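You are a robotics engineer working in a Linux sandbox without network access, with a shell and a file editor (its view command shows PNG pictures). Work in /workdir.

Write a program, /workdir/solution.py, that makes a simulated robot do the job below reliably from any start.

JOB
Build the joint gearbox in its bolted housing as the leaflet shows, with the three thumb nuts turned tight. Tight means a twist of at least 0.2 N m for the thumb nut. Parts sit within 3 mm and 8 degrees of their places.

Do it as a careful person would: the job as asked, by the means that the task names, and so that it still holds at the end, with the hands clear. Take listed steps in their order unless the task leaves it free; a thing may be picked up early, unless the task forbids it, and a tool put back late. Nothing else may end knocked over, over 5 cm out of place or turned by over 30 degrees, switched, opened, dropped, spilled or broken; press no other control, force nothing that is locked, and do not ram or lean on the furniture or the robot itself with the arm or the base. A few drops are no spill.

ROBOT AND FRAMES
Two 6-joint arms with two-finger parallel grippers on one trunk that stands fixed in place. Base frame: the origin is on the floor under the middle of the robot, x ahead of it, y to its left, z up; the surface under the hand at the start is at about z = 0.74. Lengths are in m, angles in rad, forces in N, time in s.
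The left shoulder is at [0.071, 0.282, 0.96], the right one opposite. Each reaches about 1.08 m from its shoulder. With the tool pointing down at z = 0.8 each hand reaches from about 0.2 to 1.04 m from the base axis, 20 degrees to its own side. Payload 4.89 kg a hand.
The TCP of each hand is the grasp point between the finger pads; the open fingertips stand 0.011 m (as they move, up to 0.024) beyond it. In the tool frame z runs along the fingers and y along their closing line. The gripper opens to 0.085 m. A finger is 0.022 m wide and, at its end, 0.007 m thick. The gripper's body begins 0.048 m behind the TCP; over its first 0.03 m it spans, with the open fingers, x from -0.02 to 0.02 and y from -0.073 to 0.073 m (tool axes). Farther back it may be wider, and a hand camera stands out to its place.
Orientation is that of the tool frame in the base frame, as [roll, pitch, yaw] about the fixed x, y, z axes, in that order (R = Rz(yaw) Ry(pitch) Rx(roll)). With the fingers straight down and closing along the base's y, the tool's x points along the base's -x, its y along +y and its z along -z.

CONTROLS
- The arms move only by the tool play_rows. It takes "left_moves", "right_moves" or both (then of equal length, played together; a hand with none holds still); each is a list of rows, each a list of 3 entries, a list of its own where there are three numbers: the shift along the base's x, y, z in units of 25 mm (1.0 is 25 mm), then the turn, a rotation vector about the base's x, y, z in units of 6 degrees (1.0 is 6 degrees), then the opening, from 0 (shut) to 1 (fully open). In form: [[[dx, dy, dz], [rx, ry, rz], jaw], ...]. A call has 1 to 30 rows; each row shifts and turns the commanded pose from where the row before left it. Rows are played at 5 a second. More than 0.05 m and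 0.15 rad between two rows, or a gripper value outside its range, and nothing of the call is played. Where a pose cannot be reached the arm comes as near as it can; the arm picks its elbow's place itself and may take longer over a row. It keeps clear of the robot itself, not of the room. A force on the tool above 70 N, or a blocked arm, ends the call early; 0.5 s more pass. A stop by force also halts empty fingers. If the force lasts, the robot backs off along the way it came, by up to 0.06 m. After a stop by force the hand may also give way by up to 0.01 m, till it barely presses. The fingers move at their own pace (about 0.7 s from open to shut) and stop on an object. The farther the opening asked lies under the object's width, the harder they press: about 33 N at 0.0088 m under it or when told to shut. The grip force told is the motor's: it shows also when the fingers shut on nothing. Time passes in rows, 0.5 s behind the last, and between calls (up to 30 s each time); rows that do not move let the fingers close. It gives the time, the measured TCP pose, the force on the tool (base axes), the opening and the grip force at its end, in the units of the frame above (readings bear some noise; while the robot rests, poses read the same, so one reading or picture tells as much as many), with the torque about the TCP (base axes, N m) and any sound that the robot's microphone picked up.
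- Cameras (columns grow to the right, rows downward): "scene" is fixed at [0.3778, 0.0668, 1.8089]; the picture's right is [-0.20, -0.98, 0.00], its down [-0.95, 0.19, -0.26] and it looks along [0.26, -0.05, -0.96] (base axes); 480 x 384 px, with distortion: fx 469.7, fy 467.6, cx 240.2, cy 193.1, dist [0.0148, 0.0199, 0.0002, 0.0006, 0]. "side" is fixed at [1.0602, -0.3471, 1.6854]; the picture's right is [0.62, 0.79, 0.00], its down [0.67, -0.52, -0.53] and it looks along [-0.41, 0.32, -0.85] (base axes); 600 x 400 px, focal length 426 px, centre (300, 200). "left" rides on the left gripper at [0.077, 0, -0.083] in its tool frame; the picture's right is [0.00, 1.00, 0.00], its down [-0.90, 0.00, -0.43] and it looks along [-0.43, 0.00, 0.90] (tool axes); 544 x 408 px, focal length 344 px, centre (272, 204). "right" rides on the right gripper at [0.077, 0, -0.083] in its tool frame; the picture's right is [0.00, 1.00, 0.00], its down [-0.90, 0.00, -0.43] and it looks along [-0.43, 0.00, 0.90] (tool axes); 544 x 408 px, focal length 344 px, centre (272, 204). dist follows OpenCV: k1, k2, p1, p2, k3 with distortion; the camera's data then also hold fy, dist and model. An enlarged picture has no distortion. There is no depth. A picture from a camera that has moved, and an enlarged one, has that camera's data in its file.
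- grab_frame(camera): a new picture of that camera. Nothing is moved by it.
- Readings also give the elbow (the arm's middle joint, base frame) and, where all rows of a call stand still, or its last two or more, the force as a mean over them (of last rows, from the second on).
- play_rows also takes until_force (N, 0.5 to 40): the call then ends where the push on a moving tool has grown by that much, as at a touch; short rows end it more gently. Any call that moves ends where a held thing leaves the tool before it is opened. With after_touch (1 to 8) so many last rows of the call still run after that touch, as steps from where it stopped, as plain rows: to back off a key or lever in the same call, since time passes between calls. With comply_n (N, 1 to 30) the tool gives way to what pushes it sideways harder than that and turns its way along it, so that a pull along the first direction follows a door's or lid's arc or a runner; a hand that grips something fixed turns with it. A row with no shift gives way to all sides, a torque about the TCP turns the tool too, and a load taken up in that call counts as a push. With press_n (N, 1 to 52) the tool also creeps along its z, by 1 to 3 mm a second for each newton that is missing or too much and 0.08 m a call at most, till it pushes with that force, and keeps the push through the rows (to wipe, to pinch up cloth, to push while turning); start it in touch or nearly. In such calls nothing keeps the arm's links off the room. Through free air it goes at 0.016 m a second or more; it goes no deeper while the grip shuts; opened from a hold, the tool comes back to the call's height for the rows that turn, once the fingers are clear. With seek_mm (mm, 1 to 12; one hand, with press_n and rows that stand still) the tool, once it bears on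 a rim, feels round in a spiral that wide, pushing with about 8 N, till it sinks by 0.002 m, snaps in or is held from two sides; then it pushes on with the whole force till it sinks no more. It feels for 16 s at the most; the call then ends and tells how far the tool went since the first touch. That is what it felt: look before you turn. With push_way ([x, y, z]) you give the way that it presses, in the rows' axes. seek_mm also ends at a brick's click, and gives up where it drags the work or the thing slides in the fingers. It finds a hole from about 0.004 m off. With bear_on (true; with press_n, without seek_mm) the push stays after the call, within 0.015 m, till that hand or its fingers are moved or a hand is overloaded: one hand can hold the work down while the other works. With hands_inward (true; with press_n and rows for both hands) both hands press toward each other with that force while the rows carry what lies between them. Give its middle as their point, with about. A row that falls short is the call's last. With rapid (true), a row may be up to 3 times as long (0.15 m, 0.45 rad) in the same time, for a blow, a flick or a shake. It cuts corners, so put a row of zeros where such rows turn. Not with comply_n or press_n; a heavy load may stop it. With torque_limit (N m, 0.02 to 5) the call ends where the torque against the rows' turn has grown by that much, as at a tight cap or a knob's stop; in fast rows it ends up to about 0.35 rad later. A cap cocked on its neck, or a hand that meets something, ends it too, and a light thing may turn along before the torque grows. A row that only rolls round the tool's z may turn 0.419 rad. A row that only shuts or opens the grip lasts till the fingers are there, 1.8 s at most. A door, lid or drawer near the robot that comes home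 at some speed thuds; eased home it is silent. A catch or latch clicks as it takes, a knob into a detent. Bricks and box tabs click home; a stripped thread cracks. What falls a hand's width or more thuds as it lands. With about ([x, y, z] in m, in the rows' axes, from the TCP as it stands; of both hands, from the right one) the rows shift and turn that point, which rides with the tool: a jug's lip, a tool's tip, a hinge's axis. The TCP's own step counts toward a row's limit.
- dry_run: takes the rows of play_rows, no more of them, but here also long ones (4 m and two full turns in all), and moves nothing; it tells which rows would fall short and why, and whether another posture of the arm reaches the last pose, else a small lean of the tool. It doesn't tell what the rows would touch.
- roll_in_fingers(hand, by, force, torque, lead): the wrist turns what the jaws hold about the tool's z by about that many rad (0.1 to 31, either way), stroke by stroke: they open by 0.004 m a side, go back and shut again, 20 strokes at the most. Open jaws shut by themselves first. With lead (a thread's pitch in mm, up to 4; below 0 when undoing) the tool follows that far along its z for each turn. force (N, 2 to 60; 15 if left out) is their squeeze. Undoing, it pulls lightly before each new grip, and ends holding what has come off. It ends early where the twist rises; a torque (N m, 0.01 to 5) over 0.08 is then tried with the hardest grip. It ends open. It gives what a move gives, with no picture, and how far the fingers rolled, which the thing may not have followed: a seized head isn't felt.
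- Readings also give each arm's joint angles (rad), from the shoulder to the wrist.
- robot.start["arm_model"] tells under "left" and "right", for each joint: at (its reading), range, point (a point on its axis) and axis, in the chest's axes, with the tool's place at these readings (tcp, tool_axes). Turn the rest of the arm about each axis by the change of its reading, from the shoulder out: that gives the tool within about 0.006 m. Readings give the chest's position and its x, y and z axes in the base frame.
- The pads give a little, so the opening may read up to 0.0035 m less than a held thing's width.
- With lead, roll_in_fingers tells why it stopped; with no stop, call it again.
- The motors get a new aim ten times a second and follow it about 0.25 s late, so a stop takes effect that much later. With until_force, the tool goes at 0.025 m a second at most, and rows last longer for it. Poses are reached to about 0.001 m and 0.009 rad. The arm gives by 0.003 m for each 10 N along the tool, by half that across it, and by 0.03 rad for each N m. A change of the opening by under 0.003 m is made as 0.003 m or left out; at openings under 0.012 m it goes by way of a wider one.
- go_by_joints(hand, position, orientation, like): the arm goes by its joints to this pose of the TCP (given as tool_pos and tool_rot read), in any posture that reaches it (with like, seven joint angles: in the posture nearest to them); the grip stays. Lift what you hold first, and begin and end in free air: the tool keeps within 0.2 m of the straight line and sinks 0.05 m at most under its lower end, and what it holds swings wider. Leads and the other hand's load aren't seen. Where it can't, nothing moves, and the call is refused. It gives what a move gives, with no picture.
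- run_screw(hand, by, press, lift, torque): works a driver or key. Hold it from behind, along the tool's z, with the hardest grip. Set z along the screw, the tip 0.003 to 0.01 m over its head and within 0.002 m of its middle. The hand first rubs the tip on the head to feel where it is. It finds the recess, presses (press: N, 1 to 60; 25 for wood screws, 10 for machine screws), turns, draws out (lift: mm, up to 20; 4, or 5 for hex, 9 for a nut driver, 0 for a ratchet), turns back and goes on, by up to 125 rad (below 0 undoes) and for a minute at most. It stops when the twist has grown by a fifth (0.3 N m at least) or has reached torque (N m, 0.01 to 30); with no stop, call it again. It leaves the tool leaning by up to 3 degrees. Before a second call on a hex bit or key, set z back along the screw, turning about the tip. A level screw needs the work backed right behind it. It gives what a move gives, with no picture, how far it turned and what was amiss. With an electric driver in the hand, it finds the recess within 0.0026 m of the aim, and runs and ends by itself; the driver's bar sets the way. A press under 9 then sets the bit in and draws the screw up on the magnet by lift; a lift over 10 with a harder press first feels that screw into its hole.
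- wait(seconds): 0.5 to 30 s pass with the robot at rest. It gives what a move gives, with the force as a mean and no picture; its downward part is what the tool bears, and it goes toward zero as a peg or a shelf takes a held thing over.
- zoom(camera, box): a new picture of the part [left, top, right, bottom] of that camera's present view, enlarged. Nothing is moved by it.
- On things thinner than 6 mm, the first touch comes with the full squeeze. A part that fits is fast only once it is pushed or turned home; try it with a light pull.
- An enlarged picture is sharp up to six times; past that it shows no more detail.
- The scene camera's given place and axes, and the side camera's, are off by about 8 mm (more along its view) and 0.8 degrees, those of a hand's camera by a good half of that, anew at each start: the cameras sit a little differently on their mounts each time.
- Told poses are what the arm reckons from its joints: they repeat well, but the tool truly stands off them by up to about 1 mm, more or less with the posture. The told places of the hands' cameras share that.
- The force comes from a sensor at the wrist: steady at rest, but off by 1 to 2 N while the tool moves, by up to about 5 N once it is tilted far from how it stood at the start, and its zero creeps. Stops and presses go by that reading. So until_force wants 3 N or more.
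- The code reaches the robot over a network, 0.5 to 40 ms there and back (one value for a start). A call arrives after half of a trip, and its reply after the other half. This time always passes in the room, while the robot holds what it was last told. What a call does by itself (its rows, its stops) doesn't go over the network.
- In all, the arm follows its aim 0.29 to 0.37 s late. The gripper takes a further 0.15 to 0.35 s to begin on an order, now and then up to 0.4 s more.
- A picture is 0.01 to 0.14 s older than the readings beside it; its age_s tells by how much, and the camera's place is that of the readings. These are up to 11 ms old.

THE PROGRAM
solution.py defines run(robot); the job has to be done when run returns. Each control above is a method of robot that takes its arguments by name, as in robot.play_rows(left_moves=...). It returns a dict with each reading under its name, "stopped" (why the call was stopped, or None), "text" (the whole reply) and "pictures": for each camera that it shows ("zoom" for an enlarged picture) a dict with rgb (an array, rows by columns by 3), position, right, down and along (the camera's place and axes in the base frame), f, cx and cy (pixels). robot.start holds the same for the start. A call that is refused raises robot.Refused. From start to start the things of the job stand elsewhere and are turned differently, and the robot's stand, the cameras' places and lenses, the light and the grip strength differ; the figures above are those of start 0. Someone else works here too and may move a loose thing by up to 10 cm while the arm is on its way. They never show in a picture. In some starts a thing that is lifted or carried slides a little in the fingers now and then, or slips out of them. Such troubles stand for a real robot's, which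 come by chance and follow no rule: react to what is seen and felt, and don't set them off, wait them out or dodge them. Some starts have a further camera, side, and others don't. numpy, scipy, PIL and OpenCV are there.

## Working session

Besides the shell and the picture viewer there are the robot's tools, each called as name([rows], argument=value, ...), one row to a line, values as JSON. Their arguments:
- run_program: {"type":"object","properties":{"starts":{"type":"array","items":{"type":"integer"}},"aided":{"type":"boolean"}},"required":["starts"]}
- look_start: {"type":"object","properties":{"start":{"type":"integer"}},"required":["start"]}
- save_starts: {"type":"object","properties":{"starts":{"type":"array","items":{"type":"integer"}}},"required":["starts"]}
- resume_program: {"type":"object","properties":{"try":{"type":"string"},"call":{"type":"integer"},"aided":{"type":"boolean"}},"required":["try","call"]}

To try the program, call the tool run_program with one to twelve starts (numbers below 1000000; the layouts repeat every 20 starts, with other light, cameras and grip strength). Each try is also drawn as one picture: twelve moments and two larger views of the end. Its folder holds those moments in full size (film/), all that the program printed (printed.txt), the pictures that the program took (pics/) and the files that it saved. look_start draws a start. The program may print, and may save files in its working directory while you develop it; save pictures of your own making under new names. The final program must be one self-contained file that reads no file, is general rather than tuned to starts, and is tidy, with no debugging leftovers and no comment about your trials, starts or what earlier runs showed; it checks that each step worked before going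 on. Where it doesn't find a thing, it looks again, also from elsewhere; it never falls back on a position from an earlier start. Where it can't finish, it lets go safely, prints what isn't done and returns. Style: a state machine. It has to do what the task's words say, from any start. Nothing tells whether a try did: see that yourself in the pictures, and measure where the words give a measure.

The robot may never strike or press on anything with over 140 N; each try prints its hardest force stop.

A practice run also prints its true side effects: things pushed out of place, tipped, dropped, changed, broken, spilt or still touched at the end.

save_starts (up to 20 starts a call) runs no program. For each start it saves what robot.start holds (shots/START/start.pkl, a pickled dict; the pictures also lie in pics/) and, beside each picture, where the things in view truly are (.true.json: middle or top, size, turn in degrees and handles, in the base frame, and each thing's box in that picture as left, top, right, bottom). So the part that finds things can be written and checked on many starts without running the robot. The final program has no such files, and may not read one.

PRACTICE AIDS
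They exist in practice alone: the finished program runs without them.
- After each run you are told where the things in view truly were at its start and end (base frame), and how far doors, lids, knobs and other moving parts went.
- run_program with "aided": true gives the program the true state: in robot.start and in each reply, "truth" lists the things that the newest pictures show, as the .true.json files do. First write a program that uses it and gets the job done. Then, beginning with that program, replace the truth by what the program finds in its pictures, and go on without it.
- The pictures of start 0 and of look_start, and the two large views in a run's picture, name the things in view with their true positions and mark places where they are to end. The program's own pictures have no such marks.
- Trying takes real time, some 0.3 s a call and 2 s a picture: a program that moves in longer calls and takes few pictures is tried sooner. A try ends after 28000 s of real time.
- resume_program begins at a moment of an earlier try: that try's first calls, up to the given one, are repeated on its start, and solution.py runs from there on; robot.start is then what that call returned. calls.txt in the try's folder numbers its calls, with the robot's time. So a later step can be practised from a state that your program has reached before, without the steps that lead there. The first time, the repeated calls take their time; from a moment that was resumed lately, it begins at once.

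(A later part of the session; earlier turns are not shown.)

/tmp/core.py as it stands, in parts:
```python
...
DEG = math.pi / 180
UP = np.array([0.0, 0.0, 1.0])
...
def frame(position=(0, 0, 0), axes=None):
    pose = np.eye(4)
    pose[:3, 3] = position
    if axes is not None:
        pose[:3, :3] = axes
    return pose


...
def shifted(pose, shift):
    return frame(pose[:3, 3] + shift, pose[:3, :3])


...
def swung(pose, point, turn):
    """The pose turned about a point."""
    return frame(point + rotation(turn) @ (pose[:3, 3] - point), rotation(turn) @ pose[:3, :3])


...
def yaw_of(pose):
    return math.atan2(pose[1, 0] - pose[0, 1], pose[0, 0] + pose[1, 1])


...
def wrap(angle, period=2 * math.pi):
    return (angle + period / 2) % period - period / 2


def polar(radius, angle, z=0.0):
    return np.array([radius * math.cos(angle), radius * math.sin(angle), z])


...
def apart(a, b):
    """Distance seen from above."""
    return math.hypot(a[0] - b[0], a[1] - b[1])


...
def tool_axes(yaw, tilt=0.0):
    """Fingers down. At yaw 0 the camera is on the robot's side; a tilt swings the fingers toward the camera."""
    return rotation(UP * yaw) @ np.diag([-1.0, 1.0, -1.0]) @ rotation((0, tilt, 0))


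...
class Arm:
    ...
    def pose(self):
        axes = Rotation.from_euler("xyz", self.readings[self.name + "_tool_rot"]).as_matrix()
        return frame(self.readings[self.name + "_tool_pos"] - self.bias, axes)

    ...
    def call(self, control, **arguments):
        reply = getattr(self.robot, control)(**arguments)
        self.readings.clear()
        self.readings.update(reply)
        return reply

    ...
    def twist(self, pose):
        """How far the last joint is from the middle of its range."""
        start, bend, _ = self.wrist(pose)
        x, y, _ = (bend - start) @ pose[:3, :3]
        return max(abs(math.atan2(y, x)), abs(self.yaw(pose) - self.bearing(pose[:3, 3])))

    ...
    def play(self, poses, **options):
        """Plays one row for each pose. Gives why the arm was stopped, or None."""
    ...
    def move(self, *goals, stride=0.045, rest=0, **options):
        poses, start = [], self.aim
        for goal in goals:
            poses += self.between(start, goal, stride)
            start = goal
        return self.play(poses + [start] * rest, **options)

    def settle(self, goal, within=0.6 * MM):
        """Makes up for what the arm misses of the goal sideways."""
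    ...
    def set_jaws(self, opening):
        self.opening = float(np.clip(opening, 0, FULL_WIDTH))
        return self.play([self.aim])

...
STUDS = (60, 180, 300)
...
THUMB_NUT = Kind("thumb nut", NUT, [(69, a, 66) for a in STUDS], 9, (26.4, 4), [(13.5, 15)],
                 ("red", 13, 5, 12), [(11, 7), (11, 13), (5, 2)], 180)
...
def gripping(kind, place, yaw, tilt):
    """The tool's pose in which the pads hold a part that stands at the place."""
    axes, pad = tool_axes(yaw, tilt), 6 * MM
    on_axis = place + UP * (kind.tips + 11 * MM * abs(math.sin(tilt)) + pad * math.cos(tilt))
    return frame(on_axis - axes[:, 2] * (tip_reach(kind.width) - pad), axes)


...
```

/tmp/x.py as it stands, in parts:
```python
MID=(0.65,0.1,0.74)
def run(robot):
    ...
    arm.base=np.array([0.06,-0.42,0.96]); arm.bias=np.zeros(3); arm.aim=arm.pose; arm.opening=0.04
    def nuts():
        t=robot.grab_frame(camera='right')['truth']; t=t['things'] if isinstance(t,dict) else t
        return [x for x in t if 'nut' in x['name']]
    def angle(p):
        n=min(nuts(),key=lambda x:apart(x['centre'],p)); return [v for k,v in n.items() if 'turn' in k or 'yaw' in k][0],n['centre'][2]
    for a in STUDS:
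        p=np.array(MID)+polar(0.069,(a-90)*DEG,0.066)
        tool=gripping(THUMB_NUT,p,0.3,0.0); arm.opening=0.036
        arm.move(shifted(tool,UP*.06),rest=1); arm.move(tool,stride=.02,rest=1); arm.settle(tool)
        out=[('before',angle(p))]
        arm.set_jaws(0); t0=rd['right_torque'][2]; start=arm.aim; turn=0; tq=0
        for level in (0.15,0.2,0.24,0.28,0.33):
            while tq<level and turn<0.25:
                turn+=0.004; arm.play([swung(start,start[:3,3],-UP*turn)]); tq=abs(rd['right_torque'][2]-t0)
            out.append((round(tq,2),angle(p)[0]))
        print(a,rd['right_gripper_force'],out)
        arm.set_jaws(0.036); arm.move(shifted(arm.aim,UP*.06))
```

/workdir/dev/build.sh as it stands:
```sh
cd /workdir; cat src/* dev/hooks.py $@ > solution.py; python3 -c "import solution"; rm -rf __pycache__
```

resume_program(try="030_start24", call=679, aided=true)

```text
start 24: the program crashed; ended at 1751 s after 5 calls; force stops 0; side effects: none; picture: runs/033_start24/film.png
truly, at the start (base frame, m): ring pin middle [0.515, 0.129, 0.76], turned 23.0 degrees; ring pin middle [0.56, 0.339, 0.76], turned 25.0 degrees; ring pin middle [0.444, 0.051, 0.76], turned 151.0 degrees; ring pin middle [0.689, 0.509, 0.76], turned 41.0 degrees; ring pin middle [0.603, 0.202, 0.76], turned 81.0 degrees; ring pin middle [0.524, 0.181, 0.76], turned 50.0 degrees; ring pin middle [0.473, 0.237, 0.76], turned -117.0 degrees; ring pin middle [0.52, 0.227, 0.76], turned -37.0 degrees; ring pin middle [0.731, 0.212, 0.76], turned -128.0 degrees; cam middle [0.52, 0.427, 0.75], turned 57.0 degrees; lobed disc middle [0.463, 0.324, 0.749], turned 176.0 degrees; output flange middle [0.512, -0.132, 0.764], turned -117.0 degrees; gearbox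 cover middle [0.672, -0.102, 0.749], turned -175.0 degrees; spacer middle [0.517, 0.0, 0.754], turned -49.0 degrees; spacer middle [0.546, 0.049, 0.754], turned -1.0 degrees; spacer middle [0.752, -0.298, 0.754], turned -53.0 degrees
truly, at the end (base frame, m): ring pin middle [0.603, 0.092, 0.78], turned -37.0 degrees; ring pin middle [0.666, 0.145, 0.78], turned -8.0 degrees; ring pin middle [0.65, 0.052, 0.78], turned 161.0 degrees; ring pin middle [0.692, 0.125, 0.78], turned 17.0 degrees; ring pin middle [0.681, 0.063, 0.78], turned -119.0 degrees; ring pin middle [0.619, 0.064, 0.78], turned 34.0 degrees; ring pin middle [0.609, 0.124, 0.78], turned -127.0 degrees; ring pin middle [0.634, 0.145, 0.78], turned -17.0 degrees; ring pin middle [0.698, 0.092, 0.78], turned 162.0 degrees; cam middle [0.65, 0.097, 0.782], turned -88.0 degrees; lobed disc middle [0.65, 0.097, 0.781], turned 91.0 degrees; output flange middle [0.65, 0.1, 0.798], turned 90.0 degrees; gearbox cover middle [0.661, 0.094, 0.809], turned 150.0 degrees; spacer middle [0.71, 0.066, 0.786], turned -109.0 degrees; spacer middle [0.591, 0.066, 0.786], turned 29.0 degrees; thumb nut middle [0.71, 0.066, 0.814], turned -54.0 degrees
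Traceback (most recent call last):
  File "solution.py", line 2050, in run
    out=[('before',angle(p))]
                   ~~~~~^^^
  File "solution.py", line 2045, in angle
    n=min(nuts(),key=lambda x:apart(x['centre'],p)); return [v for k,v in n.items() if 'turn' in k or 'yaw' in k][0],n['centre'][2]
ValueError: min() iterable argument is empty
```

```bash
cd /workdir && cp dev/final_v1.py solution.py
```

```text
(no output)
```

```bash
cd /workdir && python3 - <<'E'
s=open('dev/twist.py').read()
s=s[:s.index("    def nuts():")]+'''    def angle(p):
        out=[]
        for c in ('right','scene'):
            t=robot.grab_frame(camera=c)['truth']; t=t['things'] if isinstance(t,dict) else t
            out+=[{k:v for k,v in x.items() if 'turn' in k or 'yaw' in k or k=='centre'} for x in t if 'nut' in x['name'] and apart(x['centre'],p)<.01]
        return out[:1]
    for a in STUDS:
        p=np.array(MID)+polar(0.069,(a-90)*DEG,0.066)
        tool=gripping(THUMB_NUT,p,0.3,0.0); arm.opening=0.05
        arm.move(shifted(tool,UP*.08),rest=1); before=angle(p); arm.opening=0.036; arm.move(tool,stride=.02,rest=1); arm.settle(tool)
        arm.set_jaws(0); arm.play([arm.aim]); t0=rd['right_torque'][2]; start=arm.aim; y0=yaw_of(arm.pose@frame(axes=tool_axes(0))); turn=0; tq=0; out=[]
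        while tq<0.215 and turn<0.2:
            turn+=0.006; arm.play([swung(start,start[:3,3],-UP*turn)]); tq=abs(rd['right_torque'][2]-t0)
            out.append((round((y0-yaw_of(arm.pose@frame(axes=tool_axes(0))))/DEG,1),round(tq,2)))
        arm.set_jaws(0.036); arm.move(shifted(arm.aim,UP*.08)); arm.set_jaws(0.05)
        print(a,before,out[::max(1,len(out)//5)],out[-1],angle(p))
'''
open('dev/twist.py','w').write(s)
E
(echo; echo "MID=(0.65,0.1,0.74)"; cat dev/twist.py) > /tmp/x.py; sh dev/build.sh /tmp/x.py
```

```text
(no output)
```

resume_program(try="030_start24", call=679, aided=true)

```text
start 24: the program ran to its end; ended at 1858 s after 119 calls; force stops 0; side effects: none; picture: runs/034_start24/film.png
truly, at the start (base frame, m): ring pin middle [0.515, 0.129, 0.76], turned 23.0 degrees; ring pin middle [0.56, 0.339, 0.76], turned 25.0 degrees; ring pin middle [0.444, 0.051, 0.76], turned 151.0 degrees; ring pin middle [0.689, 0.509, 0.76], turned 41.0 degrees; ring pin middle [0.603, 0.202, 0.76], turned 81.0 degrees; ring pin middle [0.524, 0.181, 0.76], turned 50.0 degrees; ring pin middle [0.473, 0.237, 0.76], turned -117.0 degrees; ring pin middle [0.52, 0.227, 0.76], turned -37.0 degrees; ring pin middle [0.731, 0.212, 0.76], turned -128.0 degrees; cam middle [0.52, 0.427, 0.75], turned 57.0 degrees; lobed disc middle [0.463, 0.324, 0.749], turned 176.0 degrees; output flange middle [0.512, -0.132, 0.764], turned -117.0 degrees; gearbox cover middle [0.672, -0.102, 0.749], turned -175.0 degrees; spacer middle [0.517, 0.0, 0.754], turned -49.0 degrees; spacer middle [0.546, 0.049, 0.754], turned -1.0 degrees; spacer middle [0.752, -0.298, 0.754], turned -53.0 degrees
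truly, at the end (base frame, m): ring pin middle [0.603, 0.092, 0.78], turned -37.0 degrees; ring pin middle [0.609, 0.124, 0.78], turned -127.0 degrees; lobed disc middle [0.65, 0.097, 0.781], turned 91.0 degrees; output flange middle [0.65, 0.1, 0.798], turned 90.0 degrees; gearbox cover middle [0.661, 0.094, 0.809], turned 150.0 degrees; spacer middle [0.71, 0.065, 0.786], turned -109.0 degrees; spacer middle [0.591, 0.066, 0.786], turned 29.0 degrees; spacer middle [0.65, 0.169, 0.786], turned 37.0 degrees; thumb nut middle [0.71, 0.066, 0.814], turned -59.0 degrees; thumb nut middle [0.59, 0.066, 0.814], turned 0.0 degrees; thumb nut middle [0.65, 0.169, 0.814], turned 171.0 degrees; pin holder middle [0.68, 0.3, 0.747], turned -90.0 degrees; leaflet middle [0.956, 0.217, 0.873], turned -101.0 degrees
60 [{'centre': [0.71, 0.066, 0.814], 'yaw': -54.0}] [(0.1, 0.11), (2.0, 0.1), (4.0, 0.14), (6.3, 0.05), (8.0, 0.09), (10.1, 0.1)] (11.1, 0.12) [{'centre': [0.71, 0.066, 0.814], 'yaw': -59.0}]
180 [{'centre': [0.65, 0.169, 0.814], 'yaw': 171.0}] [(0.3, 0.1), (2.1, 0.06), (4.5, 0.04), (6.2, 0.04), (8.3, 0.0), (10.2, 0.13)] (11.1, 0.12) [{'centre': [0.65, 0.169, 0.814], 'yaw': 171.0}]
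300 [{'centre': [0.59, 0.066, 0.814], 'yaw': 2.0}] [(0.3, 0.08), (1.1, 0.12), (1.9, 0.14), (3.0, 0.16), (4.1, 0.11), (5.2, 0.22)] (5.2, 0.22) [{'centre': [0.59, 0.066, 0.814], 'yaw': 0.0}]
```

```bash
cd /workdir && (echo; echo "MID=(0.65,0.0,0.74)"; cat dev/twist.py) > /tmp/x.py; sh dev/build.sh /tmp/x.py
```

```text
(no output)
```

resume_program(try="031_start40", call=436, aided=true)

```text
start 40: the program ran to its end; ended at 1189 s after 83 calls; force stops 0; side effects: none; picture: runs/035_start40/film.png
truly, at the start (base frame, m): ring pin middle [0.787, 0.213, 0.76], turned 29.0 degrees; ring pin middle [0.568, 0.257, 0.76], turned -90.0 degrees; ring pin middle [0.481, -0.04, 0.76], turned 114.0 degrees; ring pin middle [0.443, 0.076, 0.76], turned 147.0 degrees; ring pin middle [0.665, 0.105, 0.76], turned -1.0 degrees; ring pin middle [0.753, 0.116, 0.76], turned 57.0 degrees; ring pin middle [0.754, 0.014, 0.76], turned 117.0 degrees; ring pin middle [0.58, 0.172, 0.76], turned -147.0 degrees; ring pin middle [0.703, 0.348, 0.76], turned -87.0 degrees; cam middle [0.539, -0.112, 0.75], turned -124.0 degrees; lobed disc middle [0.623, 0.344, 0.749], turned 177.0 degrees; output flange middle [0.643, -0.402, 0.764], turned -98.0 degrees; gearbox cover middle [0.65, -0.208, 0.749], turned -172.0 degrees; spacer middle [0.518, -0.194, 0.754], turned 18.0 degrees; spacer middle [0.448, -0.332, 0.754], turned -4.0 degrees; spacer middle [0.669, -0.325, 0.754], turned -123.0 degrees
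truly, at the end (base frame, m): ring pin middle [0.609, 0.024, 0.78], turned 147.0 degrees; ring pin middle [0.603, -0.009, 0.78], turned -1.0 degrees; ring pin middle [0.634, 0.045, 0.78], turned -118.0 degrees; lobed disc middle [0.65, -0.003, 0.781], turned 90.0 degrees; output flange middle [0.65, 0.0, 0.798], turned -45.0 degrees; gearbox cover middle [0.661, -0.006, 0.809], turned 150.0 degrees; spacer middle [0.59, -0.034, 0.786], turned 38.0 degrees; spacer middle [0.651, 0.069, 0.786], turned -34.0 degrees; thumb nut middle [0.59, -0.034, 0.814], turned 147.0 degrees; thumb nut middle [0.65, 0.069, 0.814], turned 178.0 degrees; thumb nut middle [0.71, -0.035, 0.814], turned -64.0 degrees; pin holder middle [0.68, 0.2, 0.747], turned -90.0 degrees; leaflet middle [0.933, 0.067, 0.873], turned -87.0 degrees
60 [{'centre': [0.71, -0.035, 0.814], 'yaw': -64.0}] [(0.0, 0.07), (1.1, 0.15), (2.3, 0.07), (3.0, 0.02), (4.1, 0.18), (4.8, 0.19)] (5.5, 0.22) [{'centre': [0.71, -0.035, 0.814], 'yaw': -64.0}]
180 [{'centre': [0.65, 0.069, 0.814], 'yaw': 178.0}] [(0.0, 0.07), (0.5, 0.09), (0.9, 0.18), (1.0, 0.17), (1.3, 0.22)] (1.3, 0.22) [{'centre': [0.65, 0.069, 0.814], 'yaw': 178.0}]
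300 [{'centre': [0.59, -0.034, 0.814], 'yaw': 154.0}] [(0.2, 0.13), (1.8, 0.07), (3.3, 0.11), (4.9, 0.09), (6.8, 0.08), (8.5, 0.22)] (8.5, 0.22) [{'centre': [0.59, -0.034, 0.814], 'yaw': 147.0}]
```

```bash
cd /workdir && cp dev/final_v1.py solution.py
```

```text
(no output)
```

```bash
cd /workdir && python3 - <<'E'
s=open('dev/twist.py').read()
s=s[:s.index("    for a in STUDS:")]+'''    for a in STUDS:
        p=np.array(MID)+polar(0.069,(a-90)*DEG,0.066)
        tool=gripping(THUMB_NUT,p,0.3,0.0); arm.opening=0.05
        arm.move(shifted(tool,UP*.08),rest=1); first=angle(p)[0]['yaw']
        def stroke(by,step,**o):
            arm.opening=0.036; arm.move(tool,stride=.02,rest=1); arm.settle(tool)
            arm.set_jaws(0); arm.play([arm.aim]); start=arm.aim
            if not o and a==60: print('noise',[float(arm.call('wait',seconds=.5)['right_torque'][2]) for _ in range(8)],rd['right_gripper_force'])
            s=arm.play([swung(start,start[:3,3],-UP*t) for t in np.arange(1,round(abs(by)/step)+1)*step*np.sign(by)],**o)
            tq=rd['right_torque'][2]
            arm.set_jaws(0.036); arm.move(shifted(arm.aim,UP*.08)); arm.opening=0.05; arm.move(shifted(tool,UP*.08),rest=1)
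            return bool(s),round(wrap(first-angle(p)[0]['yaw'],360)),float(tq)
        print(a,'loosened',stroke(-1.2,0.05))
        print([(lim,*stroke(1.3,0.02,torque_limit=lim)) for lim in (0.06,0.1,0.15,0.2,0.25,0.3,0.35)])
'''
open('dev/twist2.py','w').write(s)
E
(echo; echo "MID=(0.65,0.0,0.74)"; cat dev/twist2.py) > /tmp/x.py; sh dev/build.sh /tmp/x.py
```

```text
(no output)
```

resume_program(try="031_start40", call=436, aided=true)

```text
start 40: the program ran to its end; ended at 1453 s after 245 calls; force stops 0; side effects: none; picture: runs/036_start40/film.png
truly, at the start (base frame, m): ring pin middle [0.787, 0.213, 0.76], turned 29.0 degrees; ring pin middle [0.568, 0.257, 0.76], turned -90.0 degrees; ring pin middle [0.481, -0.04, 0.76], turned 114.0 degrees; ring pin middle [0.443, 0.076, 0.76], turned 147.0 degrees; ring pin middle [0.665, 0.105, 0.76], turned -1.0 degrees; ring pin middle [0.753, 0.116, 0.76], turned 57.0 degrees; ring pin middle [0.754, 0.014, 0.76], turned 117.0 degrees; ring pin middle [0.58, 0.172, 0.76], turned -147.0 degrees; ring pin middle [0.703, 0.348, 0.76], turned -87.0 degrees; cam middle [0.539, -0.112, 0.75], turned -124.0 degrees; lobed disc middle [0.623, 0.344, 0.749], turned 177.0 degrees; output flange middle [0.643, -0.402, 0.764], turned -98.0 degrees; gearbox cover middle [0.65, -0.208, 0.749], turned -172.0 degrees; spacer middle [0.518, -0.194, 0.754], turned 18.0 degrees; spacer middle [0.448, -0.332, 0.754], turned -4.0 degrees; spacer middle [0.669, -0.325, 0.754], turned -123.0 degrees
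truly, at the end (base frame, m): ring pin middle [0.619, -0.037, 0.78], turned 124.0 degrees; ring pin middle [0.609, 0.024, 0.78], turned 147.0 degrees; ring pin middle [0.603, -0.009, 0.78], turned -1.0 degrees; ring pin middle [0.634, 0.045, 0.78], turned -118.0 degrees; lobed disc middle [0.65, -0.003, 0.781], turned 90.0 degrees; output flange middle [0.65, 0.0, 0.798], turned -45.0 degrees; gearbox cover middle [0.661, -0.006, 0.809], turned 150.0 degrees; spacer middle [0.59, -0.034, 0.786], turned 38.0 degrees; spacer middle [0.71, -0.035, 0.786], turned -24.0 degrees; spacer middle [0.651, 0.069, 0.786], turned -34.0 degrees; thumb nut middle [0.59, -0.034, 0.814], turned 145.0 degrees; thumb nut middle [0.65, 0.069, 0.814], turned 178.0 degrees; thumb nut middle [0.71, -0.034, 0.814], turned -57.0 degrees; pin holder middle [0.68, 0.2, 0.747], turned -90.0 degrees; leaflet middle [0.933, 0.067, 0.873], turned -87.0 degrees
noise [-0.01, -0.08, -0.09, -0.03, -0.03, -0.07, -0.06, -0.01] 36.5
60 loosened (False, -69, 0.01)
[(0.06, True, -38, -0.01), (0.1, True, -31, 0.01), (0.15, True, -27, -0.01), (0.2, True, -21, -0.04), (0.25, True, -16, 0.01), (0.3, True, -7, 0.01), (0.35, True, -7, -0.11)]
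180 loosened (False, -70, 0.0)
[(0.06, True, -24, -0.01), (0.1, True, -24, -0.08), (0.15, True, -21, -0.09), (0.2, True, -16, -0.02), (0.25, True, -6, -0.15), (0.3, True, -4, -0.02), (0.35, True, 0, -0.08)]
300 loosened (False, -68, 0.0)
[(0.06, True, -20, -0.03), (0.1, True, -17, -0.06), (0.15, True, -11, -0.07), (0.2, True, -6, -0.06), (0.25, True, 0, -0.01), (0.3, True, 6, -0.15), (0.35, True, 9, -0.15)]
```

```bash
cd /workdir && cp dev/final_v1.py solution.py
```

```text
(no output)
```

```bash
cd /workdir; cmp solution.py dev/final_v1.py && echo same; grep -n "TWIST\|def tighten\|def resists" -n src/*.py; cat dev/final.sh; cat dev/build.sh; cat dev/twist2.py
```

```text
same
src/90_job.py:9:AIMED_TWIST, LEAST_TWIST = 0.3, 0.23  # N m; a weak grip slips on the knurl before the first is reached
src/90_job.py:147:    def resists(self, twist):
src/90_job.py:357:    def tighten(self):
src/90_job.py:361:            reply = arm.call("roll_in_fingers", hand=arm.name, by=31, force=15, torque=AIMED_TWIST, lead=THREAD_PITCH)
src/90_job.py:364:            if "torque asked for" in (reply["stopped"] or "") or self.resists(LEAST_TWIST):
# final.sh : the finished program, without the logging lines
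cat /workdir/src/* | grep -v '^ *\(note\|keep\)(' > /workdir/solution.py
cd /workdir; cat src/* dev/hooks.py $@ > solution.py; python3 -c "import solution"; rm -rf __pycache__

def run(robot):
    import pickle
    r=robot.wait(seconds=0.5); rd=dict(r)
    arm=Arm.__new__(Arm); arm.robot,arm.name,arm.readings,arm.side=robot,'right',rd,-1
    arm.base=np.array([0.06,-0.42,0.96]); arm.bias=np.zeros(3); arm.aim=arm.pose; arm.opening=0.04
    def angle(p):
        out=[]
        for c in ('right','scene'):
            t=robot.grab_frame(camera=c)['truth']; t=t['things'] if isinstance(t,dict) else t
            out+=[{k:v for k,v in x.items() if 'turn' in k or 'yaw' in k or k=='centre'} for x in t if 'nut' in x['name'] and apart(x['centre'],p)<.01]
        return out[:1]
    for a in STUDS:
        p=np.array(MID)+polar(0.069,(a-90)*DEG,0.066)
        tool=gripping(THUMB_NUT,p,0.3,0.0); arm.opening=0.05
        arm.move(shifted(tool,UP*.08),rest=1); first=angle(p)[0]['yaw']
        def stroke(by,step,**o):
            arm.opening=0.036; arm.move(tool,stride=.02,rest=1); arm.settle(tool)
            arm.set_jaws(0); arm.play([arm.aim]); start=arm.aim
            if not o and a==60: print('noise',[float(arm.call('wait',seconds=.5)['right_torque'][2]) for _ in range(8)],rd['right_gripper_force'])
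            s=arm.play([swung(start,start[:3,3],-UP*t) for t in np.arange(1,round(abs(by)/step)+1)*step*np.sign(by)],**o)
            tq=rd['right_torque'][2]
            arm.set_jaws(0.036); arm.move(shifted(arm.aim,UP*.08)); arm.opening=0.05; arm.move(shifted(tool,UP*.08),rest=1)
            return bool(s),round(wrap(first-angle(p)[0]['yaw'],360)),float(tq)
        print(a,'loosened',stroke(-1.2,0.05))
        print([(lim,*stroke(1.3,0.02,torque_limit=lim)) for lim in (0.06,0.1,0.15,0.2,0.25,0.3,0.35)])
```

```bash
cd /workdir; cat src/90_job.py
```

```text
# ---------------------------------------------------------------- the job, as a state machine

CALIBRATION_VIEWS = [  # aim x and y from the housing, distance, yaw, tilt
    (0, 0, 0.32, 0, 0.2), (0, 0, 0.23, 0, 0), (0, 0, 0.23, -1.3, 0), (0, 0, 0.23, 0, 0.4), (0, 0, 0.23, 1.3, 0),
    (0, 0, 0.26, 0, -0.3), (0, 0.07, 0.25, 0, 0), (0, -0.07, 0.25, 0, 0), (-0.06, 0, 0.27, 0, 0)]
SURVEY_AIMS = [(0, 0), (-0.08, 0.15), (0.14, 0.15), (0.14, 0.39), (-0.08, 0.39)]
ROUND_VIEWS = [(-1.4, 0.05), (0, 0), (0, 0.45), (0, 0.8), (1.4, 0.05)]  # yaw, tilt
SEARCH_REACH = 0.13
AIMED_TWIST, LEAST_TWIST = 0.3, 0.23  # N m; a weak grip slips on the knurl before the first is reached
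THREAD_PITCH = 1.0  # mm
PATIENCE = 60  # troubles and searches before the job is given up


class Job:
    """Each state is a method that does one step, checks it and returns the next state."""

    def __init__(self, robot):
        self.robot = robot
        readings = dict(robot.start)
        self.arms = [Arm(robot, name, readings) for name in ("left", "right")]
        self.arm = self.room = self.housing = None
        self.seats = {kind: list(kind.seats) for kind in KINDS}
        self.leaflet_views, self.survey_views = [], []
        self.thing = self.grasp = self.stroke = self.hold = self.seat = self.goal = None
        self.after_pick = None
        self.lost, self.guesses, self.places = None, None, []
        self.setbacks, self.pins_in_doubt = 0, False

    def run(self):
        state = self.find_housing
        while state:
            try:
                state = state()
            except (Trouble, self.robot.Refused) as trouble:
                print(f"Trouble in {state.__name__}: {trouble}")
                note("TROUBLE", self.arms[0].readings["time"], state.__name__, trouble)
                self.setbacks += 1
                state = self.recover
            if state and self.setbacks > PATIENCE:
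                state = self.give_up

    # -- moves and looks that the states share

    def go(self, *goals, **options):
        stopped = self.arm.move(*goals, **options)
        if stopped:
            raise Trouble(stopped)

    def holding(self):
        return self.hold is not None and self.arm.width > self.grasp.width - 5 * MM

    def aloft(self, tool):
        """The pose, raised if need be till the hand and its load pass over everything."""
        low = lowest(self.arm.balls(tool, self.arm.width))
        if self.hold is not None:
            kind = self.thing.kind
            low = min(low, hull(tool @ self.hold, kind.radius, 0, kind.height)[:, 2].min())
        return shifted(tool, UP * max(0.0, self.room.table + CARRY_HEIGHT - low))

    def rise(self, **options):
        if self.aloft(self.arm.aim)[2, 3] > self.arm.aim[2, 3] + 2 * MM:
            self.go(self.aloft(self.arm.aim), stride=0.02, **options)

    def travel(self, goal, rest=2):
        self.rise()
        arm, stride = self.arm, 0.04 if self.hold is None else 0.025
        way = [arm.aim] + route(arm, self.room, goal)
        self.go(*(self.aloft(pose) for a, b in zip(way, way[1:]) for pose in arm.between(a, b, stride)), rest=rest)

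    def park(self):
        goal = frame((0.5, self.arm.side * 0.52, 1.05), tool_axes(0))
        if self.room:
            self.travel(goal, 0)
        else:
            self.go(goal)

    def switch(self, arm):
        if self.arm not in (arm, None):
            self.park()
        self.arm = arm

    def look_round(self, point, distance, look):
        """Views of the point from all sides that the arm can get to."""
        arm, views = self.arm, []
        arm.opening = 0.0
        for yaw, tilt in ROUND_VIEWS[::1 if arm.yaw(arm.aim) < 0 else -1]:
            tool = self.aloft(arm.looking_at(point, distance, yaw, tilt, 0.17))
            if arm.reaches(tool) and self.room.clearance(arm.balls(tool, 0.0)) > 8 * MM:
                self.travel(tool)
                views.append(look())
        return views

    def sight(self, reach):
        """Looks closely at the thing from where the hand is, and notes where it is now."""
        thing, kind, arm = self.thing, self.thing.kind, self.arm
        view = arm.look_at(hull(thing.pose, kind.shape.span + reach, 0, kind.height))
        if self.room.stands(thing):
            guess = upright((*thing.place[:2], arm.housing[2, 3] + self.room.footing(thing.place)))
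            pose, support = fit_upright(view, kind.shape, guess, reach)
        else:
            view.heed()
            pose, _ = search([view], kind.shape, [thing.pose], grid(*[steps(reach, reach / 8)] * 2), reach / 10)
            pose, support = refine([view], kind.shape, pose, SLIGHT, room=self.room.without(thing))
        note("sight", kind.name, arm.name, pose[:3, 3] * 1000, (pose[:3, 3] - thing.place) * 1000, support)
        keep("sight", (kind.name, view, pose))
        if support < 0.35:
            raise Trouble(f"the {kind.name} is not where it was")
        thing.put(pose)

    def close_on(self, tool, aim):
        """Feels its way down to the tool's pose and shuts the jaws. Gives whether they hold the grasp's width."""
        arm = self.arm
        if arm.move(aim, stride=5 * MM, until_force=6):
            note("touch", difference(arm.pose, tool) * 1000, arm.force)
            if arm.pose[2, 3] > tool[2, 3] + 2.5 * MM:
                return False
            self.go(shifted(arm.aim, UP * MM))
        arm.set_jaws(0)
        note("grip", arm.width * 1000, difference(arm.pose, tool) * 1000, arm.force)
        return -4.5 * MM < arm.width - self.grasp.width < 1.5 * MM

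    def height_left(self):
        """How far the held part is above its goal, with any slide in the fingers allowed for."""
        arm, kind = self.arm, self.thing.kind
        if not self.holding():
            raise Trouble(f"the {kind.name} has slipped out")
        view = arm.look_at(hull(arm.pose @ self.hold, kind.shape.span + 4 * MM, -8 * MM, kind.height + 4 * MM))
        slide, support = slide_in_fingers(view, self.room, kind, self.hold)
        note("held", slide * 1000, support)
        keep("held", (kind.name, view, self.hold))
        if support < 0.3:
            raise Trouble(f"the {kind.name} has turned in the fingers")
        if abs(slide) > 1.5 * MM:
            self.hold = self.hold @ frame(UP * slide)
        return (arm.pose @ self.hold)[2, 3] - self.goal[2, 3]

    def lower(self):
        """Lowers the held part toward its goal till it touches. Gives how far above the goal it is."""
        arm = self.arm
        left = (arm.aim @ self.hold)[2, 3] - self.goal[2, 3]
        arm.move(shifted(arm.aim, -UP * (left + 8 * MM)), stride=2.5 * MM, until_force=6)
        note("down", difference(arm.pose @ self.hold, self.goal) * 1000, arm.force)
        if not self.holding():
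            raise Trouble(f"the {self.thing.kind.name} has slipped out")
        return (arm.pose @ self.hold)[2, 3] - self.goal[2, 3]

    def resists(self, twist):
        """Turns the nut on with the hardest grip. Gives whether the torque on the wrist rose to the twist."""
        arm, home = self.arm, self.goal @ inverse(self.hold)
        start = frame((*arm.aim[:2, 3], max(arm.aim[2, 3], home[2, 3])), rotation(UP * 0.5) @ home[:3, :3])
        self.go(start)
        arm.set_jaws(0)
        stopped = arm.play([swung(start, start[:3, 3], -UP * angle) for angle in np.arange(1, 15) * 0.07],
                           torque_limit=twist + max(0.0, -arm.readings[arm.name + "_torque"][2]))
        note("twist", (stopped or "")[:70], arm.readings[arm.name + "_gripper_force"], arm.width * 1000)
        return "torque grew" in (stopped or "")

    def let_go(self, gap):
        self.arm.set_jaws(self.grasp.width + 2 * gap)
        self.hold = None
        self.rise(rest=2)

    def abandon(self):
        """Lowers the held part where it is till it rests on something, and lets go."""
        aim = self.arm.aim
        self.arm.move(shifted(aim, UP * (self.room.table - aim[2, 3])), stride=5 * MM, until_force=6)
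        self.let_go(RELEASE_GAP)

    def count_seated(self):
        self.room.built.append(self.thing)
        self.seats[self.thing.kind] = [seat for seat in self.seats[self.thing.kind] if seat is not self.seat]
        self.thing = None

    def hole_of(self, pin):
        return min(RING_PIN.seats, key=lambda seat: apart((self.room.housing @ seat)[:3, 3], pin.place))

    def count_unseated(self, pin):
        self.room.built.remove(pin)
        self.seats[RING_PIN].append(self.hole_of(pin))

    def stray(self):
        """The first known part that does not stand on the table, or None."""
        return next((thing for thing in self.room.loose if not self.room.stands(thing)), None)

    def neighbours(self):
        """The parts close to the thing that can be moved out of its way."""
        room, thing = self.room, self.thing
        movable = room.loose + (room.built if all(other.kind is RING_PIN for other in room.built) else [])
        return [other for other in movable if other is not thing
                and apart(other.middle, thing.middle) < thing.kind.size + other.kind.radius + 0.025]

    def begin_search(self, kind, place):
        """Forgets the thing. The search begins at the place and then covers the table, the nearest pieces first."""
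        room = self.room = self.room.without(self.thing)
        pieces = room.housing[:3, 3] + grid(np.arange(-2, 3) * 0.17, steps(0.8, 0.2))
        pieces = [piece for piece in pieces if room.from_edge(piece) > 0.0 and room.leaflet_gaps(piece[None])[0] > 0]
        self.places = [np.r_[place[:2], room.table]] + sorted(pieces, key=lambda piece: apart(piece, place))
        self.lost, self.thing = kind, None
        self.setbacks += 1
        return self.search

    def lead_in(self):
        """The shift from the grasp to where the fingers are just above the thing."""
        grasp, top = self.grasp, max(post[3] for post in self.thing.posts)
        return grasp.side / grasp.side[2] * (top + 12 * MM - lowest(self.arm.balls(grasp.tool, grasp.width)))

    def approach(self, arm, grasp, then):
        """Takes the open hand above the grasp, and notes the state that is to follow the pick."""
        self.switch(arm)
        self.grasp, self.after_pick, arm.opening = grasp, then, grasp.width + 2 * grasp.gap
        with self.room.trying(grasp.tool):
            self.travel(shifted(grasp.tool, self.lead_in()))

    # -- states: getting to know the table

    def find_housing(self):
        pictures = [self.robot.grab_frame(camera=name)["pictures"][name]
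                    for name in ("scene", "side") if name in self.robot.start["pictures"]]
        views = [arm.look() for arm in self.arms] + [View(picture, camera_pose(picture)) for picture in pictures]
        places = [place for place in spot_housing(views) if all(apart(place, other) > 0.04 for other in self.places)]
        self.places = self.places + places[:1] if places else []
        if not places:
            raise Trouble("the housing does not show")
        self.housing = upright(places[0])
        self.arm = self.arm or self.arms[0]
        return self.calibrate

    def calibrate(self):
        """Finds the housing, and the camera's true mount, as the next arm reckons them."""
        self.switch(next(arm for arm in self.arms[::-1] if arm.housing is None))
        arm, housing, sightings, fits, misfit = self.arm, self.housing, [], [], 1.0
        arm.opening = 0.0
        for dx, dy, distance, yaw, tilt in CALIBRATION_VIEWS:
            first = not sightings
            self.go(arm.looking_at(housing[:3, 3] + (dx, dy, DECK), distance, yaw, tilt), rest=2)
            view = arm.look_at(hull(housing, 0.12 if first else 0.088, DECK, DECK))
            pose, support = fit_housing(view, housing, 0.05 if first else 0.016, first)
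            note("cal", support)
            if support > 0.3:
                sightings.append(sighting(view, pose))
                fits.append((view, pose))
                arm.mount, housing, misfit = solve_mount(sightings, pose if first else housing)
            elif first:
                raise Trouble("the housing is not where it seemed to be")
        note(arm.name, len(sightings), housing[:3, 3] * 1000, yaw_of(housing) / DEG, misfit * 1000)
        if len(sightings) < 5 or misfit > 0.5 * MM:
            arm.mount = MOUNT
            raise Trouble("the views of the housing disagree")
        arm.housing = self.housing = housing @ arrow_spin(fits)
        self.room = self.room or Room(arm.housing)
        return self.survey

    def survey(self):
        arm, room, middle = self.arm, self.room, self.room.housing[:3, 3]
        self.travel(arm.looking_at(middle + (0.25, arm.side * 0.08, 0.1), 0.43, 0, -0.15))
        self.leaflet_views.append(arm.look())
        for dx, dy in SURVEY_AIMS:
            self.travel(arm.looking_at(middle + (dx, arm.side * dy, 0), 0.39, 0, 0.35))
            self.survey_views.append(arm.look())
        if any(arm.housing is None for arm in self.arms):
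            return self.calibrate
        keep("survey", (self.leaflet_views, self.survey_views, room.housing))
        room.leaflet = fit_leaflet(self.leaflet_views, room.housing)
        Chart(self.survey_views, room, middle + (0.07, 0, 0), (0.37, 0.8)).furnish()
        note("survey", len(room.loose), room.rack is not None, room.edge.min(0), room.edge.max(0))
        return self.choose

    # -- states: fitting one part

    def choose(self):
        kind = next((kind for kind in KINDS if self.seats[kind]), None)
        if kind is None:
            return self.finish
        self.thing = self.stray()
        if self.thing:
            return self.begin_search(self.thing.kind, self.thing.middle)
        if self.pins_in_doubt:
            return self.count_pins
        things = [thing for thing in self.room.loose if thing.kind is kind]
        if not things:
            return self.begin_search(kind, self.room.housing[:3, 3])
        offers = [(grasp.worth - 4 * MM * apart(thing.place, arm.base) - (arm is not self.arm) * 0.8 * MM, arm, thing)
                  for thing in things for arm in self.arms for grasp in standing_grasps(arm, self.room, thing)[:1]]
        for _, arm, thing in sorted(offers, key=lambda offer: -offer[0]):
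            grasp = seating_grasp(arm, self.room, thing, self.seats[kind])
            if grasp and grasp.worth > -2 * MM:
                self.thing = thing
                self.approach(arm, grasp, self.carry)
                return self.inspect
        self.thing = things[0]
        return self.fetch

    def inspect(self):
        """Looks at the part from above and settles on the grasp."""
        arm, thing = self.arm, self.thing
        self.sight(12 * MM)
        self.grasp = seating_grasp(arm, self.room, thing, self.seats[thing.kind])
        if not self.grasp:
            raise Trouble(f"the {thing.kind.name} cannot be brought to its seat")
        note("merit", self.grasp.worth * 1000, "yaw", arm.yaw(self.grasp.tool))
        return self.pick

    def pick(self):
        arm, thing, grasp, above = self.arm, self.thing, self.grasp, self.lead_in()
        with self.room.trying(grasp.tool):
            self.go(self.aloft(shifted(grasp.tool, above)), shifted(grasp.tool, above), stride=0.03, rest=2)
            before = thing.place
            self.sight(4 * MM)
            tool = shifted(grasp.tool, thing.place - before)
            self.go(shifted(tool, above), rest=1)
            arm.settle(shifted(tool, above))
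            if not self.close_on(tool, shifted(arm.aim, -above)):
                arm.set_jaws(grasp.width + 2 * grasp.gap)
                self.go(shifted(tool, above), stride=0.02)
                raise Trouble(f"the fingers did not get round the {thing.kind.name}")
        self.hold = inverse(arm.pose) @ thing.pose
        self.hold[1, 3] -= apply(self.hold, UP * thing.kind.height / 2)[1]
        self.room.loose.remove(thing)
        return self.after_pick

    def carry(self):
        """Brings the part over its seat; the wrist does its turning before the part is over the housing."""
        arm, thing = self.arm, self.thing
        chosen = seating(arm, self.room, thing, self.hold, self.seats[thing.kind])
        if not chosen:
            raise Trouble(f"no seat for the {thing.kind.name} is in reach")
        _, self.seat, self.goal = chosen
        self.go(shifted(arm.aim, UP * 10 * MM), stride=5 * MM)
        over = self.aloft(self.goal @ inverse(self.hold))
        way = (thing.place - self.goal[:3, 3]) * (1, 1, 0)
        beside = shifted(over, unit(way) * min(np.linalg.norm(way), 0.12))
        if arm.reaches(beside) and self.room.clearance(arm.balls(beside, arm.width)) > ENOUGH_ROOM:
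            self.travel(beside, 0)
        self.travel(over)
        self.height_left()
        return self.insert

    def insert(self):
        arm, kind = self.arm, self.thing.kind
        above = shifted(self.goal @ inverse(self.hold), UP * (kind.entry + 4 * MM))
        self.go(above, stride=0.02, rest=2)
        arm.settle(above)
        deep_enough = 2.5 * MM + (kind.entry - 3 * MM if kind is THUMB_NUT else 0.0)
        left = self.lower()
        for _ in range(2):
            if abs(left) < deep_enough or self.height_left() < deep_enough:
                break
            arm.play([arm.aim] * 2, press_n=10, seek_mm=4)
            arm.aim = arm.pose
            note("SEEK", tell(arm), difference(arm.pose @ self.hold, self.goal) * 1000, arm.force)
            self.lower()
            left = self.height_left()
        if (arm.pose @ self.hold)[2, 3] - self.goal[2, 3] > deep_enough:
            raise Trouble(f"the {kind.name} does not go in")
        return self.tighten if kind is THUMB_NUT else self.release

    def tighten(self):
        """Runs the nut down stroke by stroke, till the wrist has felt it hold against enough twist."""
        arm = self.arm
        for _ in range(6):
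            reply = arm.call("roll_in_fingers", hand=arm.name, by=31, force=15, torque=AIMED_TWIST, lead=THREAD_PITCH)
            arm.aim, arm.opening = arm.pose, arm.width
            note("roll", tell(arm), difference(arm.pose @ self.hold, self.goal)[:3] * 1000)
            if "torque asked for" in (reply["stopped"] or "") or self.resists(LEAST_TWIST):
                return self.release
        self.let_go(RELEASE_GAP)
        raise Trouble("the thumb nut does not come tight")

    def release(self):
        """Lets go and looks whether the part sits in its place."""
        thing, kind = self.thing, self.thing.kind
        thing.put(self.goal)
        self.let_go(RELEASE_GAP)
        view = self.arm.look_at(hull(self.goal, kind.shape.span + 12 * MM, 0, kind.height))
        height, support = height_over(view, self.room, kind, self.goal)
        note("seated", height * 1000, support)
        keep("seated", (kind.name, view, self.goal))
        if support < 0.5 or height > (1.7 if kind is THUMB_NUT else 2.8) * MM:
            raise Trouble(f"the {kind.name} does not sit in its place")
        self.count_seated()
        return self.choose

    # -- states: putting things right

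    def recover(self):
        if self.room is None:
            return self.look_elsewhere
        if self.room.edge is None:
            return self.calibrate if any(arm.housing is None for arm in self.arms) else self.survey
        keep("trouble", ("t", self.arm.look()))
        if self.holding():
            return self.set_aside
        if self.thing is None:
            return self.search if self.lost else self.choose
        place = self.thing.middle if self.hold is None else (self.arm.pose @ self.hold)[:3, 3]
        self.hold = None
        return self.begin_search(self.thing.kind, place)

    def look_elsewhere(self):
        """Gives the cameras a new view of the table."""
        for self.arm in self.arms:
            self.arm.opening = 0.0
            y = self.arm.side * (0.5, 0.3, 0.4)[self.setbacks % 3]
            self.go(frame((0.5, y, 1.12), tool_axes(-self.arm.side * 0.8, -0.2)), rest=2)
        return self.find_housing

    def search(self):
        """Looks round the next place where the lost part may be."""
        if not self.places:
            print(f"The {self.lost.name} is nowhere to be seen.")
            return self.give_up
        place = self.places.pop(0)
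        self.switch(min(self.arms, key=lambda arm: apart(arm.base, place) - 0.15 * (arm is self.arm)))
        views = self.look_round(place + UP * 0.02, 0.34, self.arm.look)
        keep("round", (self.lost.name, views, place, dump(self.room)))
        self.guesses = Hunt(views, self.room, self.lost, wide=True).guesses(place, SEARCH_REACH)
        note("search", self.lost.name, place, len(views))
        return self.examine

    def examine(self):
        """Looks closely at the next guess, and sorts out whether the part is seated, stands or has to be fetched."""
        kind, room, guess = self.lost, self.room, next(self.guesses, None)
        if guess is None:
            return self.search
        thing = Thing(kind, guess)
        outline = hull(thing.pose, kind.shape.span + 8 * MM, -8 * MM, kind.height + 8 * MM)
        views = self.look_round(thing.middle, 0.25, lambda: self.arm.look_at(outline))
        keep("close", (kind.name, views, thing.pose, dump(self.room)))
        pose, support = Hunt(views, room, kind, wide=False).fit(thing.pose)
        thing.put(pose)
        note("examine", thing.middle * 1000, lean_of(pose) / DEG, support)
        if support < 0.6 or any(np.linalg.norm(thing.middle - other.middle) < kind.radius
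                                for other in room.loose + room.built if other.kind is kind):
            return self.examine
        self.thing, self.lost = thing, None
        self.seat = next((seat for seat in self.seats[kind] if sits_in(thing, self.arm.housing @ seat)), None)
        if self.seat is not None and kind is not THUMB_NUT:
            self.count_seated()
            return self.choose
        room.loose.append(thing)
        if self.seat is not None:
            return self.regrip
        return self.choose if room.stands(thing) else self.fetch

    def regrip(self):
        """Goes for a nut that is on its stud, but is not known to be tight."""
        grasps = standing_grasps(self.arm, self.room, self.thing)
        if not grasps:
            raise Trouble("the thumb nut on its stud is out of reach")
        self.goal = self.arm.housing @ self.seat
        self.approach(self.arm, grasps[0], self.tighten)
        return self.pick

    def fetch(self):
        """Settles on a way to get hold of a part that cannot be taken to its seat from where it is."""
        thing, room, offers = self.thing, self.room, []
        if apart(thing.middle, room.housing[:3, 3]) < PLATE_HALF and self.seats[GEARBOX_COVER]:
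            self.pins_in_doubt = True
        for arm in sorted(self.arms, key=lambda arm: arm is not self.arm):
            if not (offers and offers[0][1].clear):
                offers += [(arm, grasp) for grasp in stray_grasps(arm, room, thing)[:1]]
        arm, grasp = max(offers, key=lambda offer: offer[1].clear, default=(None, None))
        note("fetch", [(a.name, g.clear, g.worth * 1000, g.width, g.gap, g.tool[:3, 2]) for a, g in offers])
        if not (grasp and grasp.clear):
            self.stroke = drag(self.arm, room, thing)
            if self.stroke:
                return self.draw_out
            if self.neighbours() and thing is self.stray():
                return self.make_room
        if not grasp:
            print(f"The {thing.kind.name} lies where the fingers cannot get at it.")
            return self.give_up
        self.approach(arm, grasp, self.set_aside)
        return self.pick

    def draw_out(self):
        """Draws a lying part toward the open under the fingertips."""
        arm, (tool, way) = self.arm, self.stroke
        note("drag", tool[:3, 3] * 1000, way * 1000)
        self.room.tried.append(tool)
        arm.opening = 0.0
        self.travel(tool, 0)
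        self.go(shifted(tool, UP * 8 * MM), stride=0.02, rest=1)
        arm.settle(shifted(tool, UP * 8 * MM))
        if arm.move(shifted(arm.aim, -UP * 13 * MM), stride=2 * MM, until_force=3):
            arm.move(arm.aim, shifted(arm.aim, way), stride=4 * MM, press_n=3)
            arm.aim = arm.pose
        note("dragged", difference(arm.pose, tool) * 1000, arm.force)
        self.rise()
        return self.begin_search(self.thing.kind, self.thing.middle + way / 2)

    def make_room(self):
        """Turns to the nearest part that is in the way of a stray one, to set it aside first."""
        room = self.room
        other = min(self.neighbours(), key=lambda other: apart(other.middle, self.thing.middle) - other.kind.radius)
        note("make room", other.kind.name, other.place * 1000)
        if other in room.built:
            self.count_unseated(other)
            room.loose.append(other)
        self.thing = other
        return self.fetch

    def set_aside(self):
        """Puts the held part down on a free spot, standing if the grasp allows it; with no such spot, back."""
        arm, thing = self.arm, self.thing
        spot = free_spot(arm, self.room, thing.kind, self.hold, self.grasp.width)
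        self.goal = thing.pose if spot is None else spot
        if spot is None:
            self.room.tried.append(self.grasp.tool)
        note("aside", self.goal[:3, 3] * 1000, lean_of(self.goal) / DEG)
        self.rise(until_force=20)
        tool = self.goal @ inverse(self.hold)
        with self.room.trying(tool):
            self.travel(tool, 0)
            self.go(shifted(tool, UP * 12 * MM), stride=0.02)
        left = self.lower()
        self.go(shifted(arm.aim, UP * 0.5 * MM))
        thing.put(self.goal)
        self.let_go(self.grasp.gap if spot is None else APPROACH_GAP)
        if spot is None or abs(left) > 6 * MM or abs(self.goal[2, 2]) < 0.9:
            return self.begin_search(thing.kind, thing.middle)
        thing.put(upright((*thing.middle[:2], self.room.table), yaw_of(self.goal)))
        self.room.loose.append(thing)
        self.thing = None
        return self.choose

    def count_pins(self):
        """Looks whether the pins are still in their holes after the fingers have been fishing among them."""
        arm, room = self.arm, self.room
        ring = hull(arm.housing, 58 * MM, DECK, 62 * MM)
        views = self.look_round(ring.mean(0), 0.25, lambda: arm.look_at(ring))
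        keep("pins", ("pins", views, arm.housing, dump(room)))
        for pin in [thing for thing in room.built if thing.kind is RING_PIN]:
            supports = [height_over(view, room, RING_PIN, arm.housing @ self.hole_of(pin))[1] for view in views]
            note("pin", pin.place * 1000, np.array(supports))
            if views and np.median(supports) < 0.5:
                self.count_unseated(pin)
        self.pins_in_doubt = False
        return self.choose

    # -- states: the end

    def finish(self):
        self.park()
        print("The gearbox is built, and its thumb nuts are tight.")

    def give_up(self):
        for step in (self.set_aside, self.abandon, self.park):
            try:
                if self.holding() or step == self.park:
                    step()
            except (Trouble, self.robot.Refused) as trouble:
                print(f"Trouble in {step.__name__}: {trouble}")
        print("Not fitted:", ", ".join(f"{len(seats)} x {kind.name}" for kind, seats in self.seats.items() if seats))


def run(robot):
    Job(robot).run()
```

```bash
cd /workdir; (echo; echo "MID=(0.65,0.1,0.74)"; cat dev/twist2.py) > /tmp/x.py; sh dev/build.sh /tmp/x.py; tail -3 runs/030_start24/calls.txt; grep -n "roll\|twist" runs/030_start24/printed.txt | cut -c1-400 | tail -20
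```

```text
677 1738.6 s play_rows
678 1738.7 s zoom
679 1743.3 s play_rows
```

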